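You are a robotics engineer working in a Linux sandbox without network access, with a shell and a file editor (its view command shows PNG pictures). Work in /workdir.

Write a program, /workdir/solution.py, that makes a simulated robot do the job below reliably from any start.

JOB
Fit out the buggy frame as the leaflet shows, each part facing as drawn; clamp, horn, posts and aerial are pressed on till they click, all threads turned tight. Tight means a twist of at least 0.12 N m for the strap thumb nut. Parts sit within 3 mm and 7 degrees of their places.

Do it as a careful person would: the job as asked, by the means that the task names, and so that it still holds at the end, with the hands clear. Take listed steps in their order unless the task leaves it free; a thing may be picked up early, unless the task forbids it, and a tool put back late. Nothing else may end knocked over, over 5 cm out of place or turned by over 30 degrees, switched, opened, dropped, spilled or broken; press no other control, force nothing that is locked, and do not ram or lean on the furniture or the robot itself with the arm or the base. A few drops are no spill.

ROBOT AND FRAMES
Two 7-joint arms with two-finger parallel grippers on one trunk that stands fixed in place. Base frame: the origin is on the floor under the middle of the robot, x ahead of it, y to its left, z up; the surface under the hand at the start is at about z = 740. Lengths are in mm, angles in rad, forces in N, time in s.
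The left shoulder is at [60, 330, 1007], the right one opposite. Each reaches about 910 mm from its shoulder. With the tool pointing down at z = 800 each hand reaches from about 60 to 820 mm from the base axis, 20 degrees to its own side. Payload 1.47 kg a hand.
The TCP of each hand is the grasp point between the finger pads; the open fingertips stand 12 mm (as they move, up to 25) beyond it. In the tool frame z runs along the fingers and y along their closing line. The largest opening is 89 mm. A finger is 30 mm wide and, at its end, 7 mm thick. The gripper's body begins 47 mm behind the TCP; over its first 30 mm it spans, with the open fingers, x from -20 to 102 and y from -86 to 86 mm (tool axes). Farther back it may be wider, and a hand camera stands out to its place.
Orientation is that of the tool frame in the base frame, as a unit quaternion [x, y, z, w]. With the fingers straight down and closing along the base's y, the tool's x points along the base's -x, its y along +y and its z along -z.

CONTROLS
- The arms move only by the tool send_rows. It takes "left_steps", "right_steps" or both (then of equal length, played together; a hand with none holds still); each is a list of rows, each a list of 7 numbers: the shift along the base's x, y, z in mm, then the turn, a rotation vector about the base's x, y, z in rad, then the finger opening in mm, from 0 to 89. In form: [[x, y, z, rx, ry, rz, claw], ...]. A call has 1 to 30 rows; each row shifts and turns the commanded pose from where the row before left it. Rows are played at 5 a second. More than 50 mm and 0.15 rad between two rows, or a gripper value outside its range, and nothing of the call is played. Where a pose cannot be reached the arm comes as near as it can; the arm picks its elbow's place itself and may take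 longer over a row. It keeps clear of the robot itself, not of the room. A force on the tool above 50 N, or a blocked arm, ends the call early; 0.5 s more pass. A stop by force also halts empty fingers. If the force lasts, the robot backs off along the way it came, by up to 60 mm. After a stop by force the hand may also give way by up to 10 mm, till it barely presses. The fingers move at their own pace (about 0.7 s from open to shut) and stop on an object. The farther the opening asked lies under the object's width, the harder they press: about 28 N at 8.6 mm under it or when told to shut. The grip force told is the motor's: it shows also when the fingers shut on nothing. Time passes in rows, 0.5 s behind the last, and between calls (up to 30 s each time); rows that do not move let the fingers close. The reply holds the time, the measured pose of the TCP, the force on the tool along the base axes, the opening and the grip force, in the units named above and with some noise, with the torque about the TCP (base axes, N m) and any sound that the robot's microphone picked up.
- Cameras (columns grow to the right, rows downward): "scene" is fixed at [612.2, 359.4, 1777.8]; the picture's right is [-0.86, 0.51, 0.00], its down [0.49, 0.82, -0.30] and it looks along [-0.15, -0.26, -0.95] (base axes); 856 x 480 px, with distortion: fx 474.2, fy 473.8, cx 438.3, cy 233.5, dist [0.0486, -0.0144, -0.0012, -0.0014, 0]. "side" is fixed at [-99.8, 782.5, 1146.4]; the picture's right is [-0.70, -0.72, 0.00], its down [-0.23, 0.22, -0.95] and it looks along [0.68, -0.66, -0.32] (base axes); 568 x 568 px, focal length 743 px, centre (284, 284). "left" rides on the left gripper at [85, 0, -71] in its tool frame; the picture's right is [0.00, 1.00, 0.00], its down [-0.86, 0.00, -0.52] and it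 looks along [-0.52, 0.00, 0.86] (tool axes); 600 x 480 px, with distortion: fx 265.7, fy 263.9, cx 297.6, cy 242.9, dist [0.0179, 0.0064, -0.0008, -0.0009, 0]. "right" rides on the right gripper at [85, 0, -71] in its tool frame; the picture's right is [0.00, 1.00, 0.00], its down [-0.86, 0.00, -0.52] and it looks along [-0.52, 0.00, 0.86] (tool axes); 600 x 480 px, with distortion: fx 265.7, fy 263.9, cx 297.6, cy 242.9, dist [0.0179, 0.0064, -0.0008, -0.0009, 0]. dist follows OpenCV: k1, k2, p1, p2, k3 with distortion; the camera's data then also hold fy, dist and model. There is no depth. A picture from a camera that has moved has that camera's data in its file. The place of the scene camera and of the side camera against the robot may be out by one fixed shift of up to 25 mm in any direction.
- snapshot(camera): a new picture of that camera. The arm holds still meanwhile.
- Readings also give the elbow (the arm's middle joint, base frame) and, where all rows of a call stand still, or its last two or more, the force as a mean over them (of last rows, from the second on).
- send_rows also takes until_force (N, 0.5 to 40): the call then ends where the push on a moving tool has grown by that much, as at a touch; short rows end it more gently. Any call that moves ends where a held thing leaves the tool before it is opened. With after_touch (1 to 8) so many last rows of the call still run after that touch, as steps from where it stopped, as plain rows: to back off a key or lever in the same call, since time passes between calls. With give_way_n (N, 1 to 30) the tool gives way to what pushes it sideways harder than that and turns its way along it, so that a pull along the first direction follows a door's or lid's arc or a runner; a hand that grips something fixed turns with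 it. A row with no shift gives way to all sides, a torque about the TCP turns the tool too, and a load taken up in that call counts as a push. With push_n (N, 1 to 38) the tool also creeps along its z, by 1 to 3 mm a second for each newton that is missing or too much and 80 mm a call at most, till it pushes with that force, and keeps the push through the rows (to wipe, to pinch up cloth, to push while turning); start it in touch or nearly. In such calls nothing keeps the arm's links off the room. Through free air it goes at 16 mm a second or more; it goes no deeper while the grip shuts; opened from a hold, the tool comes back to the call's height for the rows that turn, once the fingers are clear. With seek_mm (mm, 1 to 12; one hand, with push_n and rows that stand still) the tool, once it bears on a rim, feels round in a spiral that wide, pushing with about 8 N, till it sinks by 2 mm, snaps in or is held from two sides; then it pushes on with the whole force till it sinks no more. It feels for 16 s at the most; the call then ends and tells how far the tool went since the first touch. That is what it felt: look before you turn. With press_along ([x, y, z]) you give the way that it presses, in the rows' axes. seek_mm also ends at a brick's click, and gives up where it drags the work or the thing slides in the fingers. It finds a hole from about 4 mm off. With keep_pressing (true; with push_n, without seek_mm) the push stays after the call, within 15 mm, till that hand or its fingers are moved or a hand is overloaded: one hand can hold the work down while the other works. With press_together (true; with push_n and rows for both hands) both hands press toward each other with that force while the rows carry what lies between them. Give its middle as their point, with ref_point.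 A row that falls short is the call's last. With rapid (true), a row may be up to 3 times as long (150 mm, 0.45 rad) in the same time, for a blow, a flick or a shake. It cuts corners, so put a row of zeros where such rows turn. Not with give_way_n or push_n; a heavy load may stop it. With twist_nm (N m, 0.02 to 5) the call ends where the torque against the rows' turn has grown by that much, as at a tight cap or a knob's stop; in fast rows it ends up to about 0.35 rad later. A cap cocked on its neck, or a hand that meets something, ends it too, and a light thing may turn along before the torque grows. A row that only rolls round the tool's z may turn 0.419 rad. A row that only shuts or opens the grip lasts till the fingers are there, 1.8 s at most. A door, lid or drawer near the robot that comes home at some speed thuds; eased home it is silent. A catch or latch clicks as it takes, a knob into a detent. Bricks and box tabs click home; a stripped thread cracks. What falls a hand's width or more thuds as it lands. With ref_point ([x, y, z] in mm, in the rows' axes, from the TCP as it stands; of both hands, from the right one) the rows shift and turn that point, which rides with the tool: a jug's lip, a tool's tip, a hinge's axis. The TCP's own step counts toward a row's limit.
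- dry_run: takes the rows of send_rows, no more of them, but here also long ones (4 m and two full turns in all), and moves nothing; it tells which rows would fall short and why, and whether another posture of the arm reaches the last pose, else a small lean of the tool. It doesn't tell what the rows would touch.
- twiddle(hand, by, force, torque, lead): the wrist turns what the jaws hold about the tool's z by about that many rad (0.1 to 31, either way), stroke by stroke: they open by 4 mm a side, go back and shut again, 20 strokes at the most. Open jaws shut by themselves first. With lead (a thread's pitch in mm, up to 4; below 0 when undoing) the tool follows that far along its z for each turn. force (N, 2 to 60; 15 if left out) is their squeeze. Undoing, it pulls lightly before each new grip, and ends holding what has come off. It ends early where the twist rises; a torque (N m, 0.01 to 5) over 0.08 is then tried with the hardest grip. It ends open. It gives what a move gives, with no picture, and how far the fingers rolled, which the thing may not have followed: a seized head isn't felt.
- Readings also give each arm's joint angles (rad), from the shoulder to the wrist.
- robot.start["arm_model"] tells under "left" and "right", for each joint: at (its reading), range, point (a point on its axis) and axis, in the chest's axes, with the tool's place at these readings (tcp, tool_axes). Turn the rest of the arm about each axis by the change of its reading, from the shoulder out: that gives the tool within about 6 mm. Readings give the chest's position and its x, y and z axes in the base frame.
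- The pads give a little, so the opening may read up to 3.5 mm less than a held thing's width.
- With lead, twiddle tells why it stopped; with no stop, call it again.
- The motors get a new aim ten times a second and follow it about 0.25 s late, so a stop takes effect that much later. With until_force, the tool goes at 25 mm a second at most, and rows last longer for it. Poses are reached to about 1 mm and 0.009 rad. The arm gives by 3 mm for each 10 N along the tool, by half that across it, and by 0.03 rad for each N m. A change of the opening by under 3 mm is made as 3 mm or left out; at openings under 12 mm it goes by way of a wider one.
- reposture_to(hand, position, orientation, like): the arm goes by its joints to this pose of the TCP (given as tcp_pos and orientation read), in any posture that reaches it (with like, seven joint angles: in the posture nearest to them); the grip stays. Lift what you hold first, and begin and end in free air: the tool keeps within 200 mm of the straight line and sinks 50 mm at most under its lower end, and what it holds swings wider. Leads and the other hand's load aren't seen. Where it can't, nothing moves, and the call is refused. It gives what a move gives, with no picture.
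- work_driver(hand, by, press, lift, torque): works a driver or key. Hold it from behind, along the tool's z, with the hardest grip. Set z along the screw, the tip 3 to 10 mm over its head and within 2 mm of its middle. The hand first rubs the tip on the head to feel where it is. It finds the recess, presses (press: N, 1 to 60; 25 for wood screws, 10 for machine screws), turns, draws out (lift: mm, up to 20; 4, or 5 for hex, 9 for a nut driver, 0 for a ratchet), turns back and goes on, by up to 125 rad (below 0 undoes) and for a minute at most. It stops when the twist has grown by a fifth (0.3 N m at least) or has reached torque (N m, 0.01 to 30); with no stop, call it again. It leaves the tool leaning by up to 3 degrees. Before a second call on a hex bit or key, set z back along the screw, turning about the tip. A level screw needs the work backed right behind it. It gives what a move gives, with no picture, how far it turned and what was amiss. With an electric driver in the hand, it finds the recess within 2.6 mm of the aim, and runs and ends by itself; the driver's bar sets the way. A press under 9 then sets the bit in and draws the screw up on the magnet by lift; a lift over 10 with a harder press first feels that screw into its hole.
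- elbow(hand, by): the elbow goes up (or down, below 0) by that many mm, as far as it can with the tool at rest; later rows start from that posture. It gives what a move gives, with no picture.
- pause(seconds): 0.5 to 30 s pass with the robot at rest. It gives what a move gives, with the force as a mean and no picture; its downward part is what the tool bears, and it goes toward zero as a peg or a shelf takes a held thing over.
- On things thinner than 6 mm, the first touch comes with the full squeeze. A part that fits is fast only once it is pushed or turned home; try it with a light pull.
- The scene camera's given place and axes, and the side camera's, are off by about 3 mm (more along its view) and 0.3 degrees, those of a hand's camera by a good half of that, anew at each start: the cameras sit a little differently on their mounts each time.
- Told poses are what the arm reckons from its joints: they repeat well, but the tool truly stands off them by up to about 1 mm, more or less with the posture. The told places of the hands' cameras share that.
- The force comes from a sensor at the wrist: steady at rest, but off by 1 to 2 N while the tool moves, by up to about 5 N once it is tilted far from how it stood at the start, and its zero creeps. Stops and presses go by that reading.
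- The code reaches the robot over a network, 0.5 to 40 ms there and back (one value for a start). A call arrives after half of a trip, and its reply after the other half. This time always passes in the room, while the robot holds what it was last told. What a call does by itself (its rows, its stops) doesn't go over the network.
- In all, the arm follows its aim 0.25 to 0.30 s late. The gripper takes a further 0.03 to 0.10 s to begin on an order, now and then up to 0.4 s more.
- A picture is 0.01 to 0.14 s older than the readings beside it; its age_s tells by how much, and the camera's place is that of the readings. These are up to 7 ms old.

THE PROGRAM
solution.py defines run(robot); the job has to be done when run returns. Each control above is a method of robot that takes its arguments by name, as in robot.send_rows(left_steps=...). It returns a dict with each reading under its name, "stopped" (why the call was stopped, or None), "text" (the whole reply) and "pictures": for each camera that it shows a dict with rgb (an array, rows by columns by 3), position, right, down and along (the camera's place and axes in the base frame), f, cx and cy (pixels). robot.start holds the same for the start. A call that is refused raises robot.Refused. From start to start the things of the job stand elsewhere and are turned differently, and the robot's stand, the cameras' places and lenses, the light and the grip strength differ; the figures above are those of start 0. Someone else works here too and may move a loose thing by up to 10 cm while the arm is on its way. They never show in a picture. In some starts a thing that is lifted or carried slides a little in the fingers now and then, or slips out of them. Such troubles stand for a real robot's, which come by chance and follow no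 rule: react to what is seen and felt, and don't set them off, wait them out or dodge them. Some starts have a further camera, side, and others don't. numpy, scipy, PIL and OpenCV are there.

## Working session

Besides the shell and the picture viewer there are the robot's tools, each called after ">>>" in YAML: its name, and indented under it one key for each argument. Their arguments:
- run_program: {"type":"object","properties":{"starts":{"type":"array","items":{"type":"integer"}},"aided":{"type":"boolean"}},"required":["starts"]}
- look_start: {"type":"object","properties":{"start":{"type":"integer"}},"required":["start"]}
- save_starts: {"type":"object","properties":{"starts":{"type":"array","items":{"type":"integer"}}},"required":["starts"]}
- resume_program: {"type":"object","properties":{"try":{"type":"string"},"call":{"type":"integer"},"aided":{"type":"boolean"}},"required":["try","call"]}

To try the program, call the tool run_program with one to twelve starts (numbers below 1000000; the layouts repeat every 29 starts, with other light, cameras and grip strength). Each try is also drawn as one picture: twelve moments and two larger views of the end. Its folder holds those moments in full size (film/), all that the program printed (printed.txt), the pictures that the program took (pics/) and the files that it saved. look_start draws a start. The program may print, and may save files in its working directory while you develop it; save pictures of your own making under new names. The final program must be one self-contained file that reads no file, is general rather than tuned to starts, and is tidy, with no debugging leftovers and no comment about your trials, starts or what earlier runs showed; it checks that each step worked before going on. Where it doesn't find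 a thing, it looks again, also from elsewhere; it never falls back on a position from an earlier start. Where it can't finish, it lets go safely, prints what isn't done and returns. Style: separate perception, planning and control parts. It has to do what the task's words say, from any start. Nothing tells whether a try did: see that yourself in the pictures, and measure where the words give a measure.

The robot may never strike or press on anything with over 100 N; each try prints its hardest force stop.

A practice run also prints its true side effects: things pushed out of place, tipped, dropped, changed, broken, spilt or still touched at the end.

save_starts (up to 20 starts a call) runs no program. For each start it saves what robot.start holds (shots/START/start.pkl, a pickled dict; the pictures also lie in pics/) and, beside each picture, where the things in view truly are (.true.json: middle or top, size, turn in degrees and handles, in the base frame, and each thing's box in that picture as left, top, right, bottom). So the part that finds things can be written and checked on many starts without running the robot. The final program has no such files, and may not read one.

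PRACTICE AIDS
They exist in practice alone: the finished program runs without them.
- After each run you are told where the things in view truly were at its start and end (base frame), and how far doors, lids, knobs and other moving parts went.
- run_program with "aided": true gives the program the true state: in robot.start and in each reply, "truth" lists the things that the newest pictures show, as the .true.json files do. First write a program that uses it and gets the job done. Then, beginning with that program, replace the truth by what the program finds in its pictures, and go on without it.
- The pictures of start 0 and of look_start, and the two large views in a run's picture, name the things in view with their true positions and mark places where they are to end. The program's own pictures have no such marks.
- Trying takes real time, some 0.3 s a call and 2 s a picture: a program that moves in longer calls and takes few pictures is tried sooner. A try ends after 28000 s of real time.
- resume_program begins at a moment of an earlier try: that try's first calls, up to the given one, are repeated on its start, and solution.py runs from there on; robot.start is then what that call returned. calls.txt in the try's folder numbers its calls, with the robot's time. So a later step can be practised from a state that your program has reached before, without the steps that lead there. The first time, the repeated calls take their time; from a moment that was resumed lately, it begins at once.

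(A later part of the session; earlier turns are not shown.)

```bash
cd /workdir; cat dev/src/e_planning.py
```

```text
# ======================================================================================
# Planning
# ======================================================================================

DOWN = np.diag([-1.0, 1.0, -1.0])


def tool_pose(position, yaw, lean=(0, 0, 0)):
    """A pose of the tool: turned by yaw from straight down, then leant by a rotation vector."""
    return pose(position, turn(lean) @ turn(Z * yaw) @ DOWN)


def lean_and_yaw(tool):
    across = np.cross(-Z, tool[:3, 2])
    lean = unit(across) * np.arccos(np.clip(-tool[2, 2], -1, 1))
    return lean, yaw_of(turn(-lean) @ tool[:3, :3] @ DOWN)


class Arm:
    """The kinematics of one arm, in the postures that keep its elbow up."""

    def __init__(self, start, side):
        model = start["arm_model"][side]
        chest = pose(start["chest position"], np.array(start["chest axes"]).T)
        self.at = np.array(model["at"])
        self.low, self.high = (np.array(model["range"]) + [0.12, -0.12]).T
        self.points = carry(chest, model["point"])
        self.axes = unit(np.array(model["axis"]) @ chest[:3, :3].T)
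        self.tool = chest @ pose(model["tcp"], np.array(model["tool_axes"]).T)
        self.shoulder = self.points[0]
        self.sense = np.sign(self.axes[0, 2])

    def forward(self, angles):
        """For many postures the tool's pose, and a point on each joint's axis and that axis."""
        moved = np.tile(np.eye(4), (len(angles), 1, 1))
        points, axes = [], []
        for point, axis, by in zip(self.points, self.axes, (angles - self.at).T):
            points.append(moved[:, :3, :3] @ point + moved[:, :3, 3])
            axes.append(moved[:, :3, :3] @ axis)
            step = np.tile(np.eye(4), (len(angles), 1, 1))
            step[:, :3, :3] = turn(np.outer(by, axis))
            step[:, :3, 3] = point - step[:, :3, :3] @ point
            moved = moved @ step
        return moved @ self.tool, np.stack(points, 1), np.stack(axes, 1)

    def bearing(self, tools):
        """The direction from the shoulder to the wrist."""
        wrist = tools[..., :3, 3] - 250 * tools[..., :3, 2] - self.shoulder
        return np.arctan2(wrist[..., 1], wrist[..., 0])

    def solve(self, tools, span=638):
        """For many poses of the tool: the joint angles, and if they serve."""
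        angles = np.tile([0, 0.1, 0, 1.7, 0, 1.2, 0], (len(tools), 1)).astype(float)
        angles[:, 0] = self.sense * self.bearing(tools)
        facing = np.arctan2(tools[:, 0, 1], -tools[:, 1, 1])
        angles[:, 6] = angles[:, 0] - self.sense * facing
        free = [0, 1, 3, 4, 5, 6]
        for _ in range(16):
            reached, points, axes = self.forward(angles)
            miss = np.hstack([tools[:, :3, 3] - reached[:, :3, 3],
                              300 * rotvec_of(tools[:, :3, :3] @ reached[:, :3, :3].transpose(0, 2, 1))])
            rates = np.dstack([np.cross(axes, reached[:, None, :3, 3] - points), 300 * axes])[:, free]
            step = np.linalg.solve(rates @ rates.transpose(0, 2, 1) + 100 * np.eye(6),
                                   rates @ miss[..., None])[..., 0]
            angles[:, free] += step / np.maximum(np.abs(step).max(1, keepdims=True) / 0.5, 1)
        angles[:, 6] = wrapped(angles[:, 6])
        good = ((np.abs(miss).max(1) < 0.5) & np.all((angles > self.low) & (angles < self.high), 1)
                & (angles[:, 3] < 2.9) & (angles[:, 5] > 0.3) & (np.abs(angles[:, 4]) < 2.0)
                & (np.linalg.norm(points[:, 5] - self.shoulder, axis=1) < span))
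        return angles, good

    def winding(self, start, angles, goal, goal_angles):
        """The change of yaw from start to goal that keeps the last joint within its range."""
        rough = (self.sense * (angles[6] - goal_angles[6])
                 + wrapped(self.bearing(goal) - self.bearing(start)))
        return rough + wrapped(lean_and_yaw(goal)[1] - lean_and_yaw(start)[1] - rough)


def between(start, goal, winding=None, step=40.0):
    """Poses of the tool, one for each row, that lead evenly from start to goal."""
    (lean, yaw), (last_lean, last_yaw) = lean_and_yaw(start), lean_and_yaw(goal)
    winding = wrapped(last_yaw - yaw) if winding is None else winding
    shift, tilt = goal[:3, 3] - start[:3, 3], last_lean - lean
    swing = np.hypot(winding, np.linalg.norm(tilt)) + 0.5 * np.linalg.norm(tilt)
    count = int(np.ceil(max(np.linalg.norm(shift) / step, swing / 0.14) - 1e-4))
    return [tool_pose(start[:3, 3] + k * shift, yaw + k * winding, lean + k * tilt)
            for k in np.arange(1, count + 1) / max(count, 1)]


PLAY = 12    # how much wider than a thing the fingers come to it
RELEASE = 4  # and leave it


def pinch_grips(shape, point, line, width, ways, cost):
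    """The grips at one pinch with the fingers pointing these ways: (tool's pose, width, how poor it is)."""
    skin = shape.skin[::len(shape.skin) // 400 + 1]
    for along, side in itertools.product(ways, (1, -1)):
        axes = np.array([np.cross(side * line, along), side * line, along]).T
        local = (skin - point) @ axes
        wide = local[np.abs(local[:, 1]) > width / 2 + 0.8]
        for depth, offset in itertools.product((4.5, 6, 7.5, 11), (0, 6, -6, 9, -9, 11, -11)):
            tcp = np.array([offset, 0, depth - fingertip(width)])
            if np.any((np.abs(wide[:, 0] - offset) < 17.5) & (wide[:, 2] < depth + 1.5)):
                continue
            behind = local[local[:, 2] < tcp[2] - 40] - tcp
            if min(part.distance(behind, 6).min(initial=6) for part in (PALM, CASING)) >= 6:
                shallow = max(8 - min(depth - 1.8, 14.4 - abs(offset)), 0)
                yield pose(point + axes @ tcp, axes), width, cost + 0.5 * shallow + 0.05 * abs(offset) - 0.02 * depth


@functools.cache
def square_grips(name):
    """The grips, in a thing's axes, whose pads lie square on it."""
    kind, grips = KINDS[name], []
    for number, (point, line, width) in enumerate(kind.pinches):
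        line = unit(line)
        ways = turn(np.outer(np.radians(np.arange(0, 360, 10)), line)) @ (-Z if abs(line[2]) < 0.9 else X)
        grips += pinch_grips(kind.shape, point, line, width, ways, number)
    return grips


def skew_grips(thing):
    """Grips that close level but askew on a thing as it lies: good for fetching it, not for seating it."""
    kind, up, grips = thing.kind, thing.place[2, :3], []
    for point, square, _ in kind.pinches:
        if abs(unit(square) @ up) > 0.3:
            continue
        skews = np.arange(-90, 90, 7.5) if kind.turns == ROUND and abs(up[2]) > 0.9 else np.arange(-45, 46, 7.5)
        for skew in np.radians(skews):
            across = turn(up * skew) @ unit(np.cross(up, square))
            line, offsets = np.cross(across, up), kind.shape.skin - point
            extent = offsets[np.abs(offsets @ across) < 20] @ line
            ways = turn(np.outer(np.radians(np.arange(-60, 61, 5)), line)) @ -up
            grips += pinch_grips(kind.shape, point + line * (extent.max() + extent.min()) / 2, line,
                                 np.ptp(extent), ways, 3 * abs(skew))
    return [grip for grip in grips if grip[1] < 80]


def spread(solids, spacing):
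    """Points on the faces and edges of solids, about so far apart."""
    shape = Shape(solids, spacing / 4)
    points = np.vstack([shape.edge_points, shape.skin])
    points = points[np.argsort(np.linalg.norm(wrapped(points, spacing), axis=1))]
    return np.vstack([shape.corners, points[np.unique(np.round(points / spacing), axis=0, return_index=True)[1]]])


class Terrain:
    """The heights of all that the gripper has to keep clear of."""

    FINGERS = np.vstack([FINGER.corners, FINGER.edge_points[::3]])
    LINKS = spread(LINK.solids, 12)
    BODY = spread(PALM.solids + CASING.solids + [peg("white", 0, 0, -290, -185, 55, sides=12)], 12)

    def __init__(self, scene, *without):
        unknown = cv2.resize(scene.unknown, FINE.size[::-1], interpolation=cv2.INTER_NEAREST)
        self.heights = np.maximum(FINE.heights(scene.bodies(*without), scene.level), unknown)
        self.near, self.middling, self.wide = (cv2.dilate(self.heights, np.ones((size, size), np.uint8))
                                               for size in (3, 7, 17))

    @staticmethod
    def over(heights, tools, points):
        """For each pose of the tool, how high its lowest point is over the heights."""
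        points = points @ tools[:, :3, :3].transpose(0, 2, 1) + tools[:, None, :3, 3]
        return (points[..., 2] - heights[FINE.index(points)]).min(1)

    def clearances(self, tools, openings, for_fingers, for_body):
        """How far the fingers, and the rest of the gripper, are over the heights given for them."""
        openings = np.broadcast_to(openings, len(tools))
        tips = np.c_[0 * openings, openings / 2, fingertip(openings)][:, None]
        fingers, links = (np.hstack([points + tips, (points + tips) * (1, -1, 1)])
                          for points in (self.FINGERS, self.LINKS))
        return (self.over(for_fingers, tools, fingers),
                np.minimum(self.over(for_body, tools, links), self.over(for_body, tools, self.BODY)))

    def gaps(self, tools, opening):
        """How far the whole gripper is over all that is near it."""
        return np.minimum(*self.clearances(tools, opening, self.wide, self.wide))

    def admits(self, tools, widths, play, tight=False):
        """Whether the gripper can close at these poses, and come there with its fingers opened by play."""
        heights, spare = ((self.heights, self.middling), 0.3) if tight else ((self.near, self.wide), 1.0)
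        good = np.ones(len(tools), bool)
        for back, wider in ((0, 0), (0, play), (12, play), (30, play), (60, play)):
            some = np.flatnonzero(good)
            fingers, body = self.clearances(tools[some] @ pose(-back * Z), np.minimum(widths[some] + wider, 89),
                                            *heights)
            good[some] = (fingers > 0.8 * spare) & (body > 5 * spare)
        return good

    def room(self, tool, width):
        """By how much the fingers can open round a thing at this pose; 0 if they hardly can."""
        return next((play for play in (PLAY, 8, 6, RELEASE)
                     if self.admits(tool[None], np.array([width]), play, tight=True)), 0)


@dataclass
class Leg:
    """One pick and put: by which hand, with which grip, and from and to which poses of the thing."""
    side: str
    grip: np.ndarray
    width: float
    source: np.ndarray
    target: np.ndarray
    cost: float
    square: bool
    last: bool = True


class Stances:
    """For one arm and each grip, the best of some poses of a thing; closely checked only on demand."""

    def __init__(self, planner, side, places, play, extra=0.0, stiff=3):
        self.arm, self.places, self.play = planner.arms[side], np.array(places), play
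        self.terrain, self.grips, self.widths = planner.terrain, planner.grips, planner.widths
        tools = self.places[:, None] @ planner.grips
        tilt = np.arccos(np.clip(-tools[..., 2, 2], -1, 1))
        roll = np.abs(tools[..., 2, 1])
        span = np.linalg.norm(tools[..., :3, 3] - 250 * tools[..., :3, 2] - self.arm.shoulder, axis=-1)
        lowest = (tools[..., 2, 3] + fingertip(planner.widths) * tools[..., 2, 2] - 13.5 * np.abs(tools[..., 2, 0])
                  - planner.widths / 2 * roll)
        good = ((tilt < 1.25) & (tools[..., 2, 0] > -0.7) & (span < 730) & (span > 170)
                & (lowest > planner.scene.level))
        self.costs = np.where(good, stiff * (tilt + 2 * roll) + np.maximum(span - 640, 0) / 60
                              + np.maximum(300 - span, 0) / 40 + np.reshape(extra, (-1, 1)), np.inf)
        self.sure = np.zeros(self.costs.shape, bool)
        for failed in planner.shunned:
            off = np.abs(tools - failed)
            self.costs += 3 * ((off[..., :3, 3].max(-1) < 30) & (off[..., :3, :3].max((-1, -2)) < 0.25))

    def prefer(self, tool, extra):
        """Makes those poses cheaper that are turned like the tool."""
        self.costs += extra + 0.25 * (3 - np.einsum("pij,gjk,ik->pg", self.places[:, :3, :3],
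                                                    self.grips[:, :3, :3], tool[:3, :3], optimize=True))

    def check(self, grips):
        """Tries the cheapest poses for these grips against the terrain and the arm's reach."""
        doubtful = np.where(self.sure[:, grips], np.inf, self.costs[:, grips])
        doubtful[np.argsort(np.argsort(doubtful, 0), 0) >= 4] = np.inf
        at, by = np.nonzero(doubtful < np.where(self.sure[:, grips], self.costs[:, grips], np.inf).min(0))
        by = grips[by]
        tools = self.places[at] @ self.grips[by]
        good = self.terrain.admits(tools, self.widths[by], min(self.play, 6), tight=True)
        for poses in (tools, tools + pose(40 * Z) - np.eye(4)):
            if good.any():
                good[good] = self.arm.solve(poses[good])[1]
        self.sure[at, by] = True
        self.costs[at[~good], by[~good]] = np.inf
        self.costs[at[good], by[good]] += 4 * ~self.terrain.admits(tools[good], self.widths[by[good]], self.play)


class Planner:
    """Chooses hands, grips and resting places that take a thing to its seat."""

    def __init__(self, hands, scene, thing, step, shunned=(), square=True):
        """shunned are poses of the tool that went wrong before; square tells which grips to use."""
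        self.scene, self.thing, self.step, self.shunned, self.square = scene, thing, step, shunned, square
        self.holder = next((hand for hand in hands.values() if hand.thing is thing), None)
        self.arms = {side: hand.arm for side, hand in hands.items() if self.holder in (None, hand)}
        self.terrain = Terrain(scene, thing)
        if self.holder:
            grips = [(inverse(self.holder.hold), self.holder.width, 0.0)]
        else:
            grips = square_grips(thing.name) if square else skew_grips(thing) or square_grips(thing.name)
        self.grips, self.widths, self.costs = map(np.array, zip(*grips))
        sources = thing.kind.variants(thing.place) if square and not self.holder else [thing.place]
        self.picks = self.stances(sources, PLAY)
        for side, picks in self.picks.items():
            picks.prefer(hands[side].tool, 1.0 * hands[side].parked)
            if self.holder:
                picks.costs[:], picks.sure[:] = 0, True

    def stances(self, *details):
        return {side: Stances(self, side, *details) for side in self.arms}

    def seats(self):
        """The stances at the seat; a nut has to be held on the tool's axis to be turned."""
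        seats = self.stances(self.thing.kind.variants(self.scene.seat(self.step)), RELEASE, 0, 5)
        if self.step.fastening == "thread":
            off_axis = np.linalg.norm(self.grips[:, :2, 3] + 15 * self.grips[:, :2, 2], axis=1)
            for stances in seats.values():
                stances.costs[:, (self.grips[:, 2, 2] > -0.997) | (off_axis > 2)] = np.inf
        return seats

    def leg(self, picks, puts):
        """The cheapest leg from one of the picks to one of the puts."""
        while True:
            totals = {side: self.costs + picks[side].costs.min(0) + puts[side].costs.min(0) for side in self.arms}
            side = min(totals, key=lambda side: totals[side].min())
            order = np.argsort(totals[side])[:min(40, np.isfinite(totals[side]).sum())]
            if not len(order):
                return None
            ends = picks[side], puts[side]
            chosen = [end.costs[:, order[0]].argmin() for end in ends]
            doubtful = [end for end, at in zip(ends, chosen) if not end.sure[at, order[0]]]
            if not doubtful:
                source, target = (end.places[at] for end, at in zip(ends, chosen))
                return Leg(side, self.grips[order[0]], self.widths[order[0]], source, target,
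                           totals[side][order[0]], self.square)
            doubtful[0].check(order)

    def spots(self):
        """Some free places on the table, the handiest first."""
        scene = self.scene
        free = scene.bare * ROUGH.shrunk(scene.top, 12) * (scene.unknown <= scene.level)
        free[ROUGH.heights(scene.bodies(self.thing), scene.level) > scene.level] = 0
        room = cv2.distanceTransform(free, cv2.DIST_L2, 5) * ROUGH.cell - max(self.thing.kind.shape.radius, 22)
        handy = np.array([420.0, 0.7 * scene.seat(self.step)[1, 3] + 0.3 * self.thing.middle[1]])
        costs = np.where(room > 8, np.linalg.norm(ROUGH.centres - handy, axis=-1) + 10 * np.maximum(30 - room, 0),
                         np.inf)
        for _ in range(5):
            if np.isfinite(costs.min()):
                spot = ROUGH.centres[np.unravel_index(costs.argmin(), costs.shape)]
                costs[ROUGH.around(spot, 70) > 0] = np.inf
                yield spot

    def relay(self):
        """A leg to a place on the table from which the seat is easier to reach."""
        kind, level, fallback = self.thing.kind, self.scene.level, None
        yaws = np.arange(12) * np.pi / 6
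        for down in sorted(kind.rests, key=lambda down: unit(down) @ self.step.seat[2, :3]):
            stands = kind.stands if np.array_equal(down, -Z) and kind.stands else [(down, 0, 0)]
            for spot in self.spots():
                puts = self.stances([kind.resting(tipped, *spot, level + drop, yaw)
                                     for yaw in yaws for tipped, drop, _ in stands],
                                    RELEASE, [cost for _ in yaws for _, _, cost in stands])
                while leg := self.leg(self.picks, puts):
                    leg.last, fallback = False, fallback or leg
                    if self.holder:
                        return leg
                    number = np.abs(puts[leg.side].places - leg.target).sum((1, 2)).argmin() // len(stands)
                    rested = kind.resting(down, *spot, level, yaws[number])
                    if onward := self.leg(self.stances(kind.variants(rested), PLAY), self.seats):
                        leg.cost += onward.cost
                        return leg
                    for put in puts.values():
                        put.costs[number * len(stands):(number + 1) * len(stands)] = np.inf
        if fallback:
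            fallback.cost = np.inf
        return fallback

    def fetch(self):
        """A leg that brings the thing to a handy place on the table, with the same side down."""
        kind = self.thing.kind
        down = min(kind.rests, key=lambda down: unit(down) @ self.thing.place[2, :3])
        for spot in self.spots():
            puts = [kind.resting(down, *spot, self.scene.level, yaw) for yaw in np.arange(8) * np.pi / 4]
            if leg := self.leg(self.picks, self.stances(puts, RELEASE)):
                leg.last = False
                return leg
        return None

    def plan(self):
        """The next leg: straight to the seat, unless that is awkward and a stop on the way makes it easy."""
        if not self.square:
            return self.fetch()
        direct = self.leg(self.picks, self.seats)
        if direct and (direct.cost < 13 or self.holder):
            return direct
        relay = self.relay()
        return direct if direct and (not relay or direct.cost < relay.cost + 2) else relay


def vantage(hands, terrain, point, distance, earlier):
    """The handiest side and pose of the tool to see a point from, other than from earlier places."""
    best = np.inf, None, None
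    for hand in hands:
        outward = unit(np.cross(point - hand.arm.shoulder, Z))
        tools = np.array([tool_pose(point, yaw, lean * outward) for yaw in np.arange(12) * np.pi / 6
                          for lean in (0, 0.3, 0.6)])
        eyes = point - distance * tools[:, :3, :3] @ unit((-0.35, 0, 1))
        tools[:, :3, 3] = eyes - tools[:, :3, :3] @ hand.camera.mount[:3, 3]
        sights = point + np.linspace(0.3, 1, 12)[:, None, None] * (eyes - point)
        angles, good = hand.arm.solve(tools)
        good &= terrain.gaps(tools, 89) > 20
        good &= np.all(sights[..., 2] > terrain.heights[FINE.index(sights)], 0)
        costs = np.abs(angles - hand.angles).max(1) + hand.parked + 6 * (1 + tools[:, 2, 2])
        for eye in earlier:
            costs += 12 * np.maximum(0.6 - np.linalg.norm(unit(eyes - point) - unit(eye - point), axis=1), 0)
        costs[~good] = np.inf
        best = min(best, (costs.min(), hand, tools[costs.argmin()]), key=lambda choice: choice[0])
    return best[1:]


def rows_along(corners):
    """Poses of the tool, one for each row, through corners given as (pose, change of yaw to it)."""
    return [tool for (start, _), (goal, winding) in zip(corners, corners[1:])
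            for tool in between(start, goal, winding)]


def way(arm, start, angles, goal, opening, load, terrain):
    """Poses of the tool from start to goal over the things, and round the leaflets if need be."""
    winding = arm.winding(start, angles, goal, arm.solve(goal[None])[0][0])
    (lean, yaw), (last_lean, _) = lean_and_yaw(start), lean_and_yaw(goal)
    best = np.inf, None
    for rise, pull, slant in itertools.product((0, 25, 50, 80, 120, 170, 230), (0, 70, 150, 250), (0, 1)):
        cruise = min(start[2, 3], goal[2, 3]) + rise
        ends = [np.r_[tool[:2, 3], max(tool[2, 3], cruise)] for tool in (start, goal)]
        inner = [end + unit((arm.shoulder - end) * (1, 0.3, 0)) * min(pull, max(end[0] - 380, 0)) for end in ends]
        corners = [(start, 0)] + [(tool_pose(place, yaw, lean), 0) for place in (ends[0], inner[0])[slant:]]
        corners += [(tool_pose(place, yaw + winding, last_lean), by)
                    for place, by in ((inner[1], winding), (ends[1], 0))[:2 - slant]] + [(goal, 0)]
        tools = rows_along(corners)
        if len(tools) + slant >= best[0] or (slant and not pull):
            continue
        halves = np.array([goal] + [half for a, b in zip([start] + tools, tools) for half in between(a, b, step=14)])
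        gaps = terrain.gaps(halves, opening)
        if load is not None:
            gaps = np.minimum(gaps, terrain.over(terrain.wide, halves, load))
        aside = np.minimum(*(np.linalg.norm(halves[:, :2, 3] - tool[:2, 3], axis=1)
                             + 100 * np.abs(halves[:, :3, :3] - tool[:3, :3]).max((1, 2)) for tool in (start, goal)))
        cost = len(tools) + slant + 5 * np.where(aside > 2, np.minimum(18, 4 + aside / 2) - gaps, 0).max(initial=0)
        if cost < best[0]:
            cost += 50 * (~arm.solve(np.array(tools + [goal]), 646)[1]).sum()
            best = min(best, (cost, tools), key=lambda pair: pair[0])
    return best[1]
```

```bash
cd /workdir; cat dev/src/d_search.py; cat dev/hook.py; cat dev/x_press.py
```

```text
@dataclass(eq=False)
class Thing:
    name: str
    place: np.ndarray = None
    score: float = 0.0
    seated: bool = False

    @property
    def kind(self):
        return KINDS[self.name]

    @property
    def body(self):
        return self.kind.shape, self.place

    @property
    def middle(self):
        return carry(self.place, self.kind.shape.middle)

    def misfit(self, seat):
        """How far it is off a seat: in mm at its middle, and as an angle."""
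        nearest = min(self.kind.variants(seat), key=lambda place: angle_between(place, self.place))
        angle = angle_between(nearest, self.place)
        if self.kind.turns == ROUND:
            angle = np.arccos(np.clip(seat[:3, 2] @ self.place[:3, 2], -1, 1))
        return np.linalg.norm(self.middle - carry(nearest, self.kind.shape.middle)), angle


def likeness(shape, places, view, span=0.0):
    """Of poses with one middle, slid level by up to span, the one most like the view in colour.

    Gives that likeness, from 0 to 1, and the pose.
    """
    middle = carry(places[0], shape.middle)
    sight, distance = unit(middle - view.eye), np.linalg.norm(middle - view.eye)
    first = unit(np.cross(view.place[:3, 1], sight))
    pitch = max(shape.grain, 0.7 * distance / view.focal[0])
    inner = int(shape.radius / np.sqrt(max(1 - (shape.radius / distance) ** 2, 0.4)) / pitch) + 4
    slide = int(span / pitch)
    ticks = np.arange(-inner - slide, inner + slide + 1) * pitch
    grid = middle + ticks[None, :, None] * first + ticks[:, None, None] * np.cross(sight, first)
    core = grid[slide:len(grid) - slide, slide:len(grid) - slide]
    rays = unit(core - view.eye).reshape(-1, 3)
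    seen = view.read(view.open, grid)
    matches = {colour: seen * view.read(view.match(COLOUR_NAMES[colour]), grid) + (1 - seen) * 0.4
               for colour in set(shape.colours)}
    best = -1.0, places[0]
    for place in places:
        _, colours, bodies = cast([(shape, place)], view.eye, rays)
        colours = np.where(bodies == 0, colours, -1).reshape(core.shape[:2])
        scores, total = 0, 1e-9
        for colour, match in matches.items():
            patch = np.uint8(colours == colour)
            if patch.any():
                ring = cv2.dilate(patch, np.ones((3, 3)), iterations=3) * (colours < 0)
                weight = np.sqrt(patch.sum())
                template = patch / patch.sum() - 0.7 * ring / max(ring.sum(), 1)
                scores += weight * cv2.matchTemplate(match, np.float32(template), cv2.TM_CCORR)
                total += weight
        scores = np.atleast_2d(scores / total)
        row, column = np.unravel_index(scores.argmax(), scores.shape)
        if scores.max() > best[0]:
            ray = grid[inner + row, inner + column] - view.eye
            best = scores.max(), shifted(place, view.eye + ray * (middle[2] - view.eye[2]) / ray[2] - middle)
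    return best


def best_views(points, views, most):
    """The views that show the points best: whole, near and from above."""
    merits = []
    for view in views:
        sight = points.mean(0) - view.eye
        shown = view.read(view.open, points[None]).mean() * (sight @ view.place[:3, 2] > 0)
        merits.append((shown > 0.4) * shown ** 3 * -sight[2] / (sight @ sight))
    return [views[i] for i in np.argsort(merits)[::-1][:most] if merits[i] > 0]


def few_points(shape, place, count=40):
    return carry(place, shape.skin[::len(shape.skin) // count + 1])


LYING = (3, 3, 0.2, 0.002, 0.002, 0.08)
LEANING = (3, 3, 4, 0.2, 0.2, 0.1)


def preference(views, first, second, others):
    """How clearly the views show the first bodies rather than the second ones, from -1 to 1."""
    votes = [np.zeros(1)]
    for view in views:
        mask = view.covered(first + second, 0) * view.open
        stride = int(np.sqrt(mask.sum() / 3000)) + 1
        mask = mask[::stride, ::stride] > 0
        if mask.any():
            rays, colours = view.rays(stride * np.argwhere(mask)[:, ::-1]), np.zeros((2, *mask.shape), int)
            for image, bodies in zip(colours, (first, second)):
                image[mask] = cast(bodies + others, view.eye, rays)[1]
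            differ = cv2.morphologyEx(np.uint8(colours[0] != colours[1]), cv2.MORPH_OPEN, np.ones((2, 2))) > 0
            matches = np.take_along_axis(np.array([view.match(name)[::stride, ::stride] for name in PALETTE]),
                                         colours, 0)
            votes.append((matches[0] - matches[1])[differ])
    votes = np.hstack(votes)
    return votes.sum() / (np.abs(votes).sum() + 0.03 * len(votes) + 5)


def judged(thing, views, others, freedom, expected=False):
    """The thing fitted to the views together, with a score from 0 to 1 for its outline and colours.

    If it is expected there, like colours round it do not count against it.
    """
    shape = thing.kind.shape
    fit = fit_pose(shape, thing.place, views, freedom, [view.gripper + others for view in views],
                   slack=0.7 * (len(views) > 1))
    colours = np.mean([likeness(shape, [fit.place], view)[0] for view in views])
    if expected and colours < 0.7:
        colours = max(colours, 0.7 * preference(views, [(shape, fit.place)], [], others))
    return Thing(thing.name, fit.place, np.sqrt(fit.share * max(colours, 0)))


class Chart:
    """A grid of square cells over the table."""

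    def __init__(self, cell):
        self.cell, self.corner = cell, np.array([120.0, -760.0])
        self.size = int(900 / cell), int(1380 / cell)
        self.centres = self.corner + cell * (np.dstack(np.indices(self.size)) + 0.5)

    def index(self, points):
        cells = ((points[..., :2] - self.corner) / self.cell).astype(int)
        return np.clip(cells[..., 0], 0, self.size[0] - 1), np.clip(cells[..., 1], 0, self.size[1] - 1)

    def at_level(self, level):
        return np.dstack([self.centres, np.broadcast_to(level, self.size)])

    def grown(self, image, by):
        width = 2 * int(round(by / self.cell)) + 1
        return cv2.dilate(image, cv2.getStructuringElement(cv2.MORPH_ELLIPSE, (width, width)))

    def blurred(self, image, by):
        return cv2.GaussianBlur(image, (0, 0), by / self.cell)

    def heights(self, bodies, level):
        """The height of the highest body over each cell."""
        heights = np.full(self.size, level, np.float32)
        solids = [carry(place, np.vstack([s.bottom, s.top])) for shape, place in bodies for s in shape.solids]
        for corners in sorted(solids, key=lambda corners: corners[:, 2].max()):
            cells = np.rint(16 * ((corners[:, :2] - self.corner) / self.cell - 0.5)).astype(np.int32)
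            cv2.fillConvexPoly(heights, cv2.convexHull(cells[:, ::-1].copy()), corners[:, 2].max(), shift=4)
        return heights

    def shrunk(self, image, by):
        return image.max() - self.grown(image.max() - image, by)

    def patches(self, image, area):
        """The connected patches of an image that are larger than area."""
        _, labels, stats, _ = cv2.connectedComponentsWithStats(image, connectivity=4)
        return image * (stats[labels, cv2.CC_STAT_AREA] * self.cell ** 2 > area)

    def around(self, point, radius):
        return np.float32(np.linalg.norm(self.centres - point[:2], axis=-1) < radius)


ROUGH, FINE = Chart(4.0), Chart(1.0)
CLUTTER = 45  # the height taken for things that are not known


def search(name, rests, views, region, levels, known, most):
    """Things of a kind that the views show in a region of the rough chart, the likeliest first.

    levels holds the height that a thing would rest at over each cell, known the other bodies.
    """
    kind, guesses = KINDS[name], []
    shape = kind.shape
    alike = GREYS if kind.key in GREYS else [kind.key]
    unknown = [view.open * (1 - view.covered(known, 1, alike)) for view in views]
    evidences = {}
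    for down in rests:
        lying = kind.resting(down, 0, 0, 0, 0)
        keyed = carry(lying, shape.skin[shape.skin_colours == COLOUR_NAMES.index(kind.key)])
        height = 5 * round(np.median(keyed[:, 2]) / 5)
        if height not in evidences:
            grid = ROUGH.at_level(levels + height)
            evidences[height] = region * (
                sum(view.read(view.match(kind.key) * mask, grid) for view, mask in zip(views, unknown))
                / np.maximum(sum(view.read(view.open, grid) for view in views), 1))
        reach = np.linalg.norm(carry(lying, shape.corners)[:, :2], axis=1).max()
        spread = max(0.8 * np.sqrt(keyed[:, :2].var(0).sum()), 5)
        bumps = ROUGH.blurred(evidences[height], spread) - ROUGH.blurred(evidences[height], 2 * spread)
        peaks = np.argwhere((bumps == ROUGH.grown(bumps, 8)) & (bumps > max(0.02, 0.15 * bumps.max())))
        period = 2 * np.pi
        if abs(unit(down)[2]) > 0.999:
            period /= kind.turns if kind.turns < ROUND else np.inf
        yaws = np.linspace(0, period, int(period * reach / (3 * shape.grain)) + 1, endpoint=False)
        for cell in sorted(map(tuple, peaks), key=lambda cell: -bumps[cell])[:most]:
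            places = [kind.resting(down, *ROUGH.centres[cell], levels[cell], yaw) for yaw in yaws]
            span = 0.4 * reach + np.hypot(*keyed.mean(0)[:2]) + 8
            for view in best_views(few_points(shape, places[0]), views, 2):
                score, place = likeness(shape, places, view, span)
                guesses.append(Thing(name, place, score))
    guesses.sort(key=lambda thing: -thing.score)
    found = []
    for guess in guesses[:6]:
        near = best_views(few_points(shape, guess.place), views, 3)
        if near and guess.score > max(0.25, 0.6 * guesses[0].score):
            fits = sorted((judged(guess, [view], known, LYING) for view in near), key=lambda thing: -thing.score)
            found.append(Thing(name, fits[0].place, np.mean([thing.score for thing in fits[:2]])))
    return sorted(found, key=lambda thing: -thing.score)


def overlap(a, b):
    """The share of the smaller of two things that lies in or at the other, as seen from above."""
    a, b = sorted((a, b), key=lambda thing: thing.kind.shape.radius)
    hull = cv2.convexHull(np.float32(carry(b.place, b.kind.shape.corners)[:, :2]))
    return np.mean([cv2.pointPolygonTest(hull, (x, y), False) > 0 for x, y, _ in few_points(*a.body)])


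class Scene:
    """What is known of the table and of the things on it."""

    def __init__(self, views, level):
        self.level, self.things, self.leaflets = level, [], []
        self.lost = {}  # for each name, the places where such a thing went missing
        self.unknown = np.full(ROUGH.size, level, np.float32)
        self.bare = self.bare_table(views)
        self.top = cv2.fillConvexPoly(np.zeros_like(self.bare), cv2.convexHull(cv2.findNonZero(self.bare)), 1)

    def bodies(self, *without):
        return [thing.body for thing in self.things if thing not in without]

    def named(self, *names):
        return [thing for thing in self.things if thing.name in names]

    def forget(self, thing):
        self.things.remove(thing)
        self.lost.setdefault(thing.name, []).append(thing.middle)

    def seat(self, step):
        """Where a step's part has to end; the horn goes where the servo really sits."""
        if step.name == "horn":
            servo = self.named("servo")[0].place
            return pose(carry(servo, SPLINE), self.named("frame")[0].place[:3, :3])
        return self.named("frame")[0].place @ step.seat

    def shown(self, views, images):
        """The cells where images of the views mostly say yes."""
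        grid = ROUGH.at_level(self.level)
        seen = sum(view.read(view.open, grid) for view in views)
        return np.uint8(sum(view.read(view.open * image, grid) for view, image in zip(views, images))
                        > 0.4 * np.maximum(seen, 1))

    def bare_table(self, views):
        """The cells where the views show the table, or where known things hide it."""
        bare = self.shown(views, [np.maximum(view.match("table") - view.match("white"),
                                             view.covered(self.bodies() + self.leaflets, 3)) for view in views])
        return ROUGH.patches(cv2.morphologyEx(bare, cv2.MORPH_OPEN, np.ones((3, 3))), 1e5)

    def find(self, wanted, views, region, least, usual=True):
        """Adds those of the wanted things (names, repeated as often as they occur) that the views show."""
        wanted, known = list(wanted), self.bodies()
        bases = self.named("rack", "cradle") if usual else self.things
        levels = ROUGH.heights([thing.body for thing in bases], self.level)
        found = [thing for name in dict.fromkeys(wanted) for thing in search(
            name, KINDS[name].rests[:KINDS[name].usual if usual else None], views, region, levels, known, 8)]
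        added = []
        for thing in sorted(found, key=lambda thing: -thing.score):
            rivals = added + [other for other in self.things if other.kind.key == thing.kind.key]
            if thing.name in wanted and thing.score > least and all(overlap(thing, other) < 0.3 for other in rivals):
                wanted.remove(thing.name)
                added.append(thing)
        self.things += added
        explained = ROUGH.grown(ROUGH.heights([thing.body for thing in added], 0), 20) > 0
        self.unknown[explained & (self.unknown <= self.level + CLUTTER)] = self.level
        return added

    def take_stock(self, views):
        """Finds the frame, the stands and then the parts: first where they are usually laid out."""
        for name in ("frame", "rack", "cradle"):
            self.find([name], views, self.top, 0.45)
        self.find_leaflets(views)
        self.map_table(views)
        racked = ROUGH.heights([thing.body for thing in self.named("rack")], 0) > 0
        self.find([name for name in self.missing() if name in RACKED], views, racked, 0.45)
        for frame in self.named("frame"):
            near = self.usable * ROUGH.around(frame.middle, 460)
            near *= np.abs(ROUGH.centres[..., 1] - frame.middle[1]) < 380
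            for region, least in ((near, 0.6), (self.usable, 0.65), (near, 0.5)):
                self.find(self.missing(), views, region, least)
        self.map_table(views)

    def missing(self):
        names = [step.name for step in STEPS]
        for thing in self.named(*names):
            names.remove(thing.name)
        return names

    def find_leaflets(self, views):
        """Finds the leaflets' stands, each by a straight stretch of the near edge of all that is paper."""
        paper = self.shown(views, [view.match("white") * (1 - view.covered(self.bodies(), 3)) for view in views])
        paper = ROUGH.grown(ROUGH.shrunk(ROUGH.grown(paper * ROUGH.shrunk(self.top, 20), 12), 20), 8)
        paper = ROUGH.patches(paper, 22000)
        columns = np.flatnonzero(paper.any(0))
        front = ROUGH.at_level(self.level)[paper.argmax(0)[columns], columns]
        while len(front):
            lines = []
            for yaw in np.radians(np.arange(-30, 30, 0.5)):
                depth, along, _ = (front @ turn(Z * yaw)).T
                near = depth[np.maximum(6 - np.abs(depth - depth[:, None]), 0).sum(1).argmax()]
                on = np.flatnonzero(np.abs(depth - near) < 6)
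                on = max(np.split(on, np.flatnonzero(np.diff(along[on]) > 60) + 1), key=len)
                lines.append(((6 - np.abs(depth[on] - near)).sum(), yaw, near, on, along[on]))
            _, yaw, near, on, along = max(lines, key=lambda line: line[0])
            if len(on) * ROUGH.cell < 120:
                break
            self.leaflets.append((leaflet_shape(along.min() - 4, along.max() + 4),
                                  pose(self.level * Z, turn(Z * yaw)) @ pose((near - 4) * X)))
            front = np.delete(front, np.s_[on[0]:on[-1] + 1], 0)

    def map_table(self, views):
        """Marks where things may lie, and guesses the height of all that is not known."""
        self.bare = self.bare_table(views)
        self.usable = ROUGH.grown(ROUGH.shrunk(ROUGH.grown(self.bare, 44), 44), 16)
        self.unknown = np.float32(self.level + CLUTTER * (1 - self.bare) * ROUGH.shrunk(self.top, 20))
        for shape, place in self.leaflets:
            depth, along, _ = carry(inverse(place), ROUGH.at_level(self.level)).transpose(2, 0, 1)
            under = (depth > 0) & (along > shape.lows[0, 1]) & (along < shape.highs[0, 1])
            self.unknown[under] = self.level + np.minimum(10 + LEAFLET_SLOPE * depth[under], LEAFLET_HEIGHT)
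            self.usable[under] = 0

    def ground(self, thing):
        """The heights of the table and of the larger things that a thing might lie on."""
        return ROUGH.heights([other.body for other in self.things
                              if other.kind.shape.radius > thing.kind.shape.radius], self.level)

    def unsettled(self, thing):
        """Whether a thing is at the edge of another, so that it may lean."""
        ground, skin = self.ground(thing), carry(thing.place, thing.kind.shape.skin)
        cells, heights = ROUGH.index(skin), skin[:, 2]
        return ((heights - ROUGH.grown(ground, 4)[cells]).min() < -2
                or (heights - ground[cells])[heights < heights.min() + 3].max() > 5)

    def refit(self, thing, views):
        """Brings a thing's pose up to date from close views, its lean too if there are several."""
        others = self.bodies(thing)
        best = judged(thing, views, others, LYING, True)
        rivals = [Thing(thing.name, turned(best.place, np.pi * axis, best.middle))
                  for axis in (Z, best.place[:3, 0])[:1 + (best.place[2, 2] < -0.9)]]
        if best.score < 0.5:
            rivals += search(thing.name, thing.kind.rests, views, ROUGH.around(thing.middle, 30),
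                             self.ground(thing), others, 2)[:2]
        for rival in rivals:
            rival = judged(rival, views, others, LYING, True)
            lead = rival.score - best.score
            if lead > -0.15 and 2 * lead + preference(views, [rival.body], [best.body], others) > 0.3:
                best = rival
        lying, tilts = best, [np.zeros(3)] * (len(views) > 1)
        if tilts and thing.kind.shape.radius < 25:
            tilts += [angle * turn(Z * way * np.pi / 3) @ X for angle in (0.35, 0.8) for way in range(6)]
        for tilt in tilts:
            leaning = Thing(thing.name, turned(lying.place, tilt, lying.middle))
            for _ in range(2):
                leaning = judged(leaning, views, others, LEANING, True)
            lowest = carry(leaning.place, thing.kind.shape.corners)[:, 2].min()
            if leaning.score > max(best.score, lying.score + 0.04) and lowest > self.level - 1.5:
                best = leaning
        if best.score > 0.38:
            thing.place, thing.score = best.place, best.score
        return best.score > 0.38

    def review(self, view, centre, *without):
        """Follows the loose things round a point that have moved, and forgets those that are gone."""
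        for thing in self.named("rack", "cradle", *(step.name for step in STEPS)):
            if thing.seated or thing in without or np.linalg.norm(thing.middle - centre) > 160:
                continue
            nearer = [other.body for other in self.things
                      if other is not thing and other.middle[2] > thing.middle[2] - 3]
            shown = view.read(view.open * (1 - view.covered(nearer, 0)), few_points(*thing.body)[None]).mean()
            if shown > 0.75 and likeness(thing.kind.shape, [thing.place], view, 8)[0] < 0.2:
                note("    review:", thing.name, "has moved")  # DEV
                self.forget(thing)
                self.find([thing.name], [view], ROUGH.around(thing.middle, 130), 0.55)

    def move_frame(self, place):
        """Moves the frame to a pose, and all that is seated on it."""
        change = place @ inverse(self.named("frame")[0].place)
        for thing in self.things:
            if thing.seated or thing.name == "frame":
                thing.place = change @ thing.place


# ---- dev hook (not part of the final program)
import pickle as _pk, traceback as _tb, time as _time, builtins as _b
np.set_printoptions(suppress=True,linewidth=200)
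_looks=[]; _job=[]; _log=open('log.txt','w'); _calls=[0]
def note(*a,end='\n'): _b.print(*a,end=end,file=_log,flush=True)
def print(*a,**k): note('\n!!',*a,f'(call {_calls[0]})'); _b.print(*[str(x)[:110] for x in a],**k)
def note_fit(name,fit,before,near):
    change=fit.place@inverse(before)
    note(f"{name} {fit.share:.2f}/{fit.count}",*(carry(change,near)-near).round(1),"|",*np.degrees(rotvec_of(change[:3,:3])).round(1),end="; ")
def brief(r): return ' / '.join(l for l in r['text'].split('\n') if not l.startswith(('left_','right_','chest','clock','truth','left joints','right joints')))[:500]
_TRUE={'servo':'steering servo','receiver':'receiver','controller':'speed controller','motor':'buggy motor','pack':'drive pack','horn':'servo horn','clamp':'motor clamp','buffer':'front buffer','strap':'pack strap','brace':'buffer brace','nut':'strap thumb nut','tall stay':'tall blue damper stay','short stay':'short red damper stay','post':'body post'}
_truth=[[]]
def true_places(job,thing):
    T=[t for t in _truth[0] if t['name']==_TRUE.get(thing.name)]
    if not T: return ''
    t=min(T,key=lambda t:np.linalg.norm(thing.middle-t['centre']))
    c=carry(thing.place,thing.kind.shape.corners); tilt=np.degrees(np.arccos(np.clip(thing.place[2,2],-1,1)))
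    return f"TRUE {(t['centre']-thing.middle).round(1)} tilt {t.get('tilt')}/{tilt:.0f} yaw {t['yaw']}/{np.degrees(yaw_of(thing.place)):.0f}"
class _Counting:
    def __init__(s,robot,start): s._r=robot; s.start=start; s.Refused=robot.Refused
    def __getattr__(s,name):
        f=getattr(s._r,name)
        def g(**k):
            _calls[0]+=1
            r=f(**k)
            if r.get('truth'): _truth[0]=r['truth']
            if r.get('heard') and r['heard']!='snap': note(f'[call {_calls[0]} heard {r["heard"]}]')
            if r.get('stopped') and not any(w in r['stopped'] for w in ('as much as was asked','it sank and bears','torque asked')): note(f'[call {_calls[0]} {name} stopped: {r["stopped"]}]')
            return r
        return g
def _state(hand):
    sc=_job[0].scene
    return dict(things=[(t.name,t.place.copy(),t.score,t.seated) for t in sc.things] if sc else [],
                held=sc.things.index(hand.thing) if hand.thing else None,hold=None if hand.hold is None else hand.hold.copy())
_look=Hand.look
def _hlook(self):
    cam=copy.copy(self.camera)
    v=_look(self)
    _looks.append(dict(side=self.side,mount=cam.mount,table=cam.table,window=cam.window,opening=self.opening,tool=self.tool,angles=self.angles,before=_state(self),truth=_truth[0]))
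    note(f'#{len(_looks)-1}',end=' ')
    return v
Hand.look=_hlook
_play=Hand.play
def _hplay(self,*a,**k):
    if _looks and 'after' not in _looks[-1]: _looks[-1]['after']=_state(_job[0].hands[_looks[-1]['side']])
    return _play(self,*a,**k)
Hand.play=_hplay
def _scene_dict(sc): return dict({k:v for k,v in sc.__dict__.items() if k!='things'},leaflets=[(a.lows[0,1],a.highs[0,1],p) for a,p in sc.leaflets]) if sc else None
def _plain(r): return {k:v for k,v in r.items() if k!='pictures'}
_init=Job.__init__
_saved=_pk.load(open(RESUME,'rb')) if RESUME else None
def _jinit(self,robot):
    _init(self,_Counting(robot,_saved['start'] if _saved else robot.start)); _job.append(self)
Job.__init__=_jinit
def _checkpoint(job,label):
    hands={s:dict(cam=h.camera.__dict__,reply=_plain(h.reply),parked=h.parked,claw=h.claw) for s,h in job.hands.items()}
    _pk.dump(dict(start=_plain(job.robot.start),calls=_calls[0],scene=_scene_dict(job.scene),hands=hands,done=_done,
                  things=[(t.name,t.place,t.score,t.seated) for t in job.scene.things]),open(f'state{label}.pkl','wb'))
    note(f'<<state{label} call {_calls[0]} clock {max(h.reply["clock"] for h in job.hands.values())} real {_time.time()-_t0:.0f} cpu {_time.process_time():.0f}>>')
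_done=[]; _t0=_time.time()
_survey=Job.survey
def _hsurvey(self):
    if not _saved:
        _survey(self); note('missing',self.scene.missing()); return _checkpoint(self,'S')
    _calls[0]=_saved['calls']; _done.extend(_saved['done'])
    self.scene=Scene.__new__(Scene); self.scene.__dict__.update(_saved['scene']); self.scene.leaflets=[(leaflet_shape(a,b),p) for a,b,p in self.scene.leaflets]; self.scene.things=[Thing(*t) for t in _saved['things']]
    for t in self.scene.things: t.place=pose(t.place[:3,3],Rotation.from_matrix(t.place[:3,:3]).as_matrix())
    for s,h in self.hands.items():
        d=_saved['hands'][s]; h.camera.__dict__.update(d['cam']); h.read(d['reply']); h.parked,h.claw=d['parked'],d['claw']
Job.survey=_hsurvey
_fit=Job.fit
def _hfit(self,step):
    i=[k for k,s in enumerate(STEPS) if s is step][0]
    if i in _done or (ONLY is not None and i not in ONLY): return
    _fit(self,step); _done.append(i); _checkpoint(self,i)
Job.fit=_hfit
_run=run
def run(robot):
    try: _run(robot)
    except Exception: note(_tb.format_exc()); _b.print(_tb.format_exc()[-300:])
    finally:
        if _looks and 'after' not in _looks[-1]: _looks[-1]['after']=_state(_job[0].hands[_looks[-1]['side']])
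        _pk.dump((_looks,_scene_dict(_job[0].scene),_plain(_job[0].robot.start)),open('looks.pkl','wb'))

_n=[0]
def _press(self):
    _n[0]+=1
    lean=[0,0.17,0.3][(_n[0]-1)%3]; t0=self.tool.copy(); out=unit((t0[:3,3]-self.arm.shoulder)*(1,1,0)); unloaded=self.load
    step=-3*(Z+lean*out); side=np.cross(Z,out)
    note('press lean',lean)
    for k in range(14):
        st=self.order('send_rows',**{self.side+'_steps':[[*step,0,0,0,self.claw]]+[[0,0,0,0,0,0,self.claw]]*1})
        d=self.tool[:3,3]-t0[:3,3]; f=np.array(self.reply[self.side+'_contact_force'])
        note(' ',k,'d',np.round([d@out,d@side,d[2]],1),'f',np.round([f@out,f@side,f[2]],1),'rot',np.degrees(rotvec_of(self.tool[:3,:3]@t0[:3,:3].T)@side).round(1),'open',self.opening,self.reply.get('heard'),st)
        if self.load>41 or st or (self.clicked and k>7): break
    for j in range(2):
        self.order('send_rows',**{self.side+'_steps':[[*(-step*(k+1)/2),0,0,0,self.claw]]+[[0,0,0,0,0,0,self.claw]]*1})
        d=self.tool[:3,3]-t0[:3,3]; f=np.array(self.reply[self.side+'_contact_force'])
        note('  back d',np.round([d@out,d@side,d[2]],1),'f',np.round([f@out,f@side,f[2]],1))
    return self.clicked
Hand.press=_press
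```

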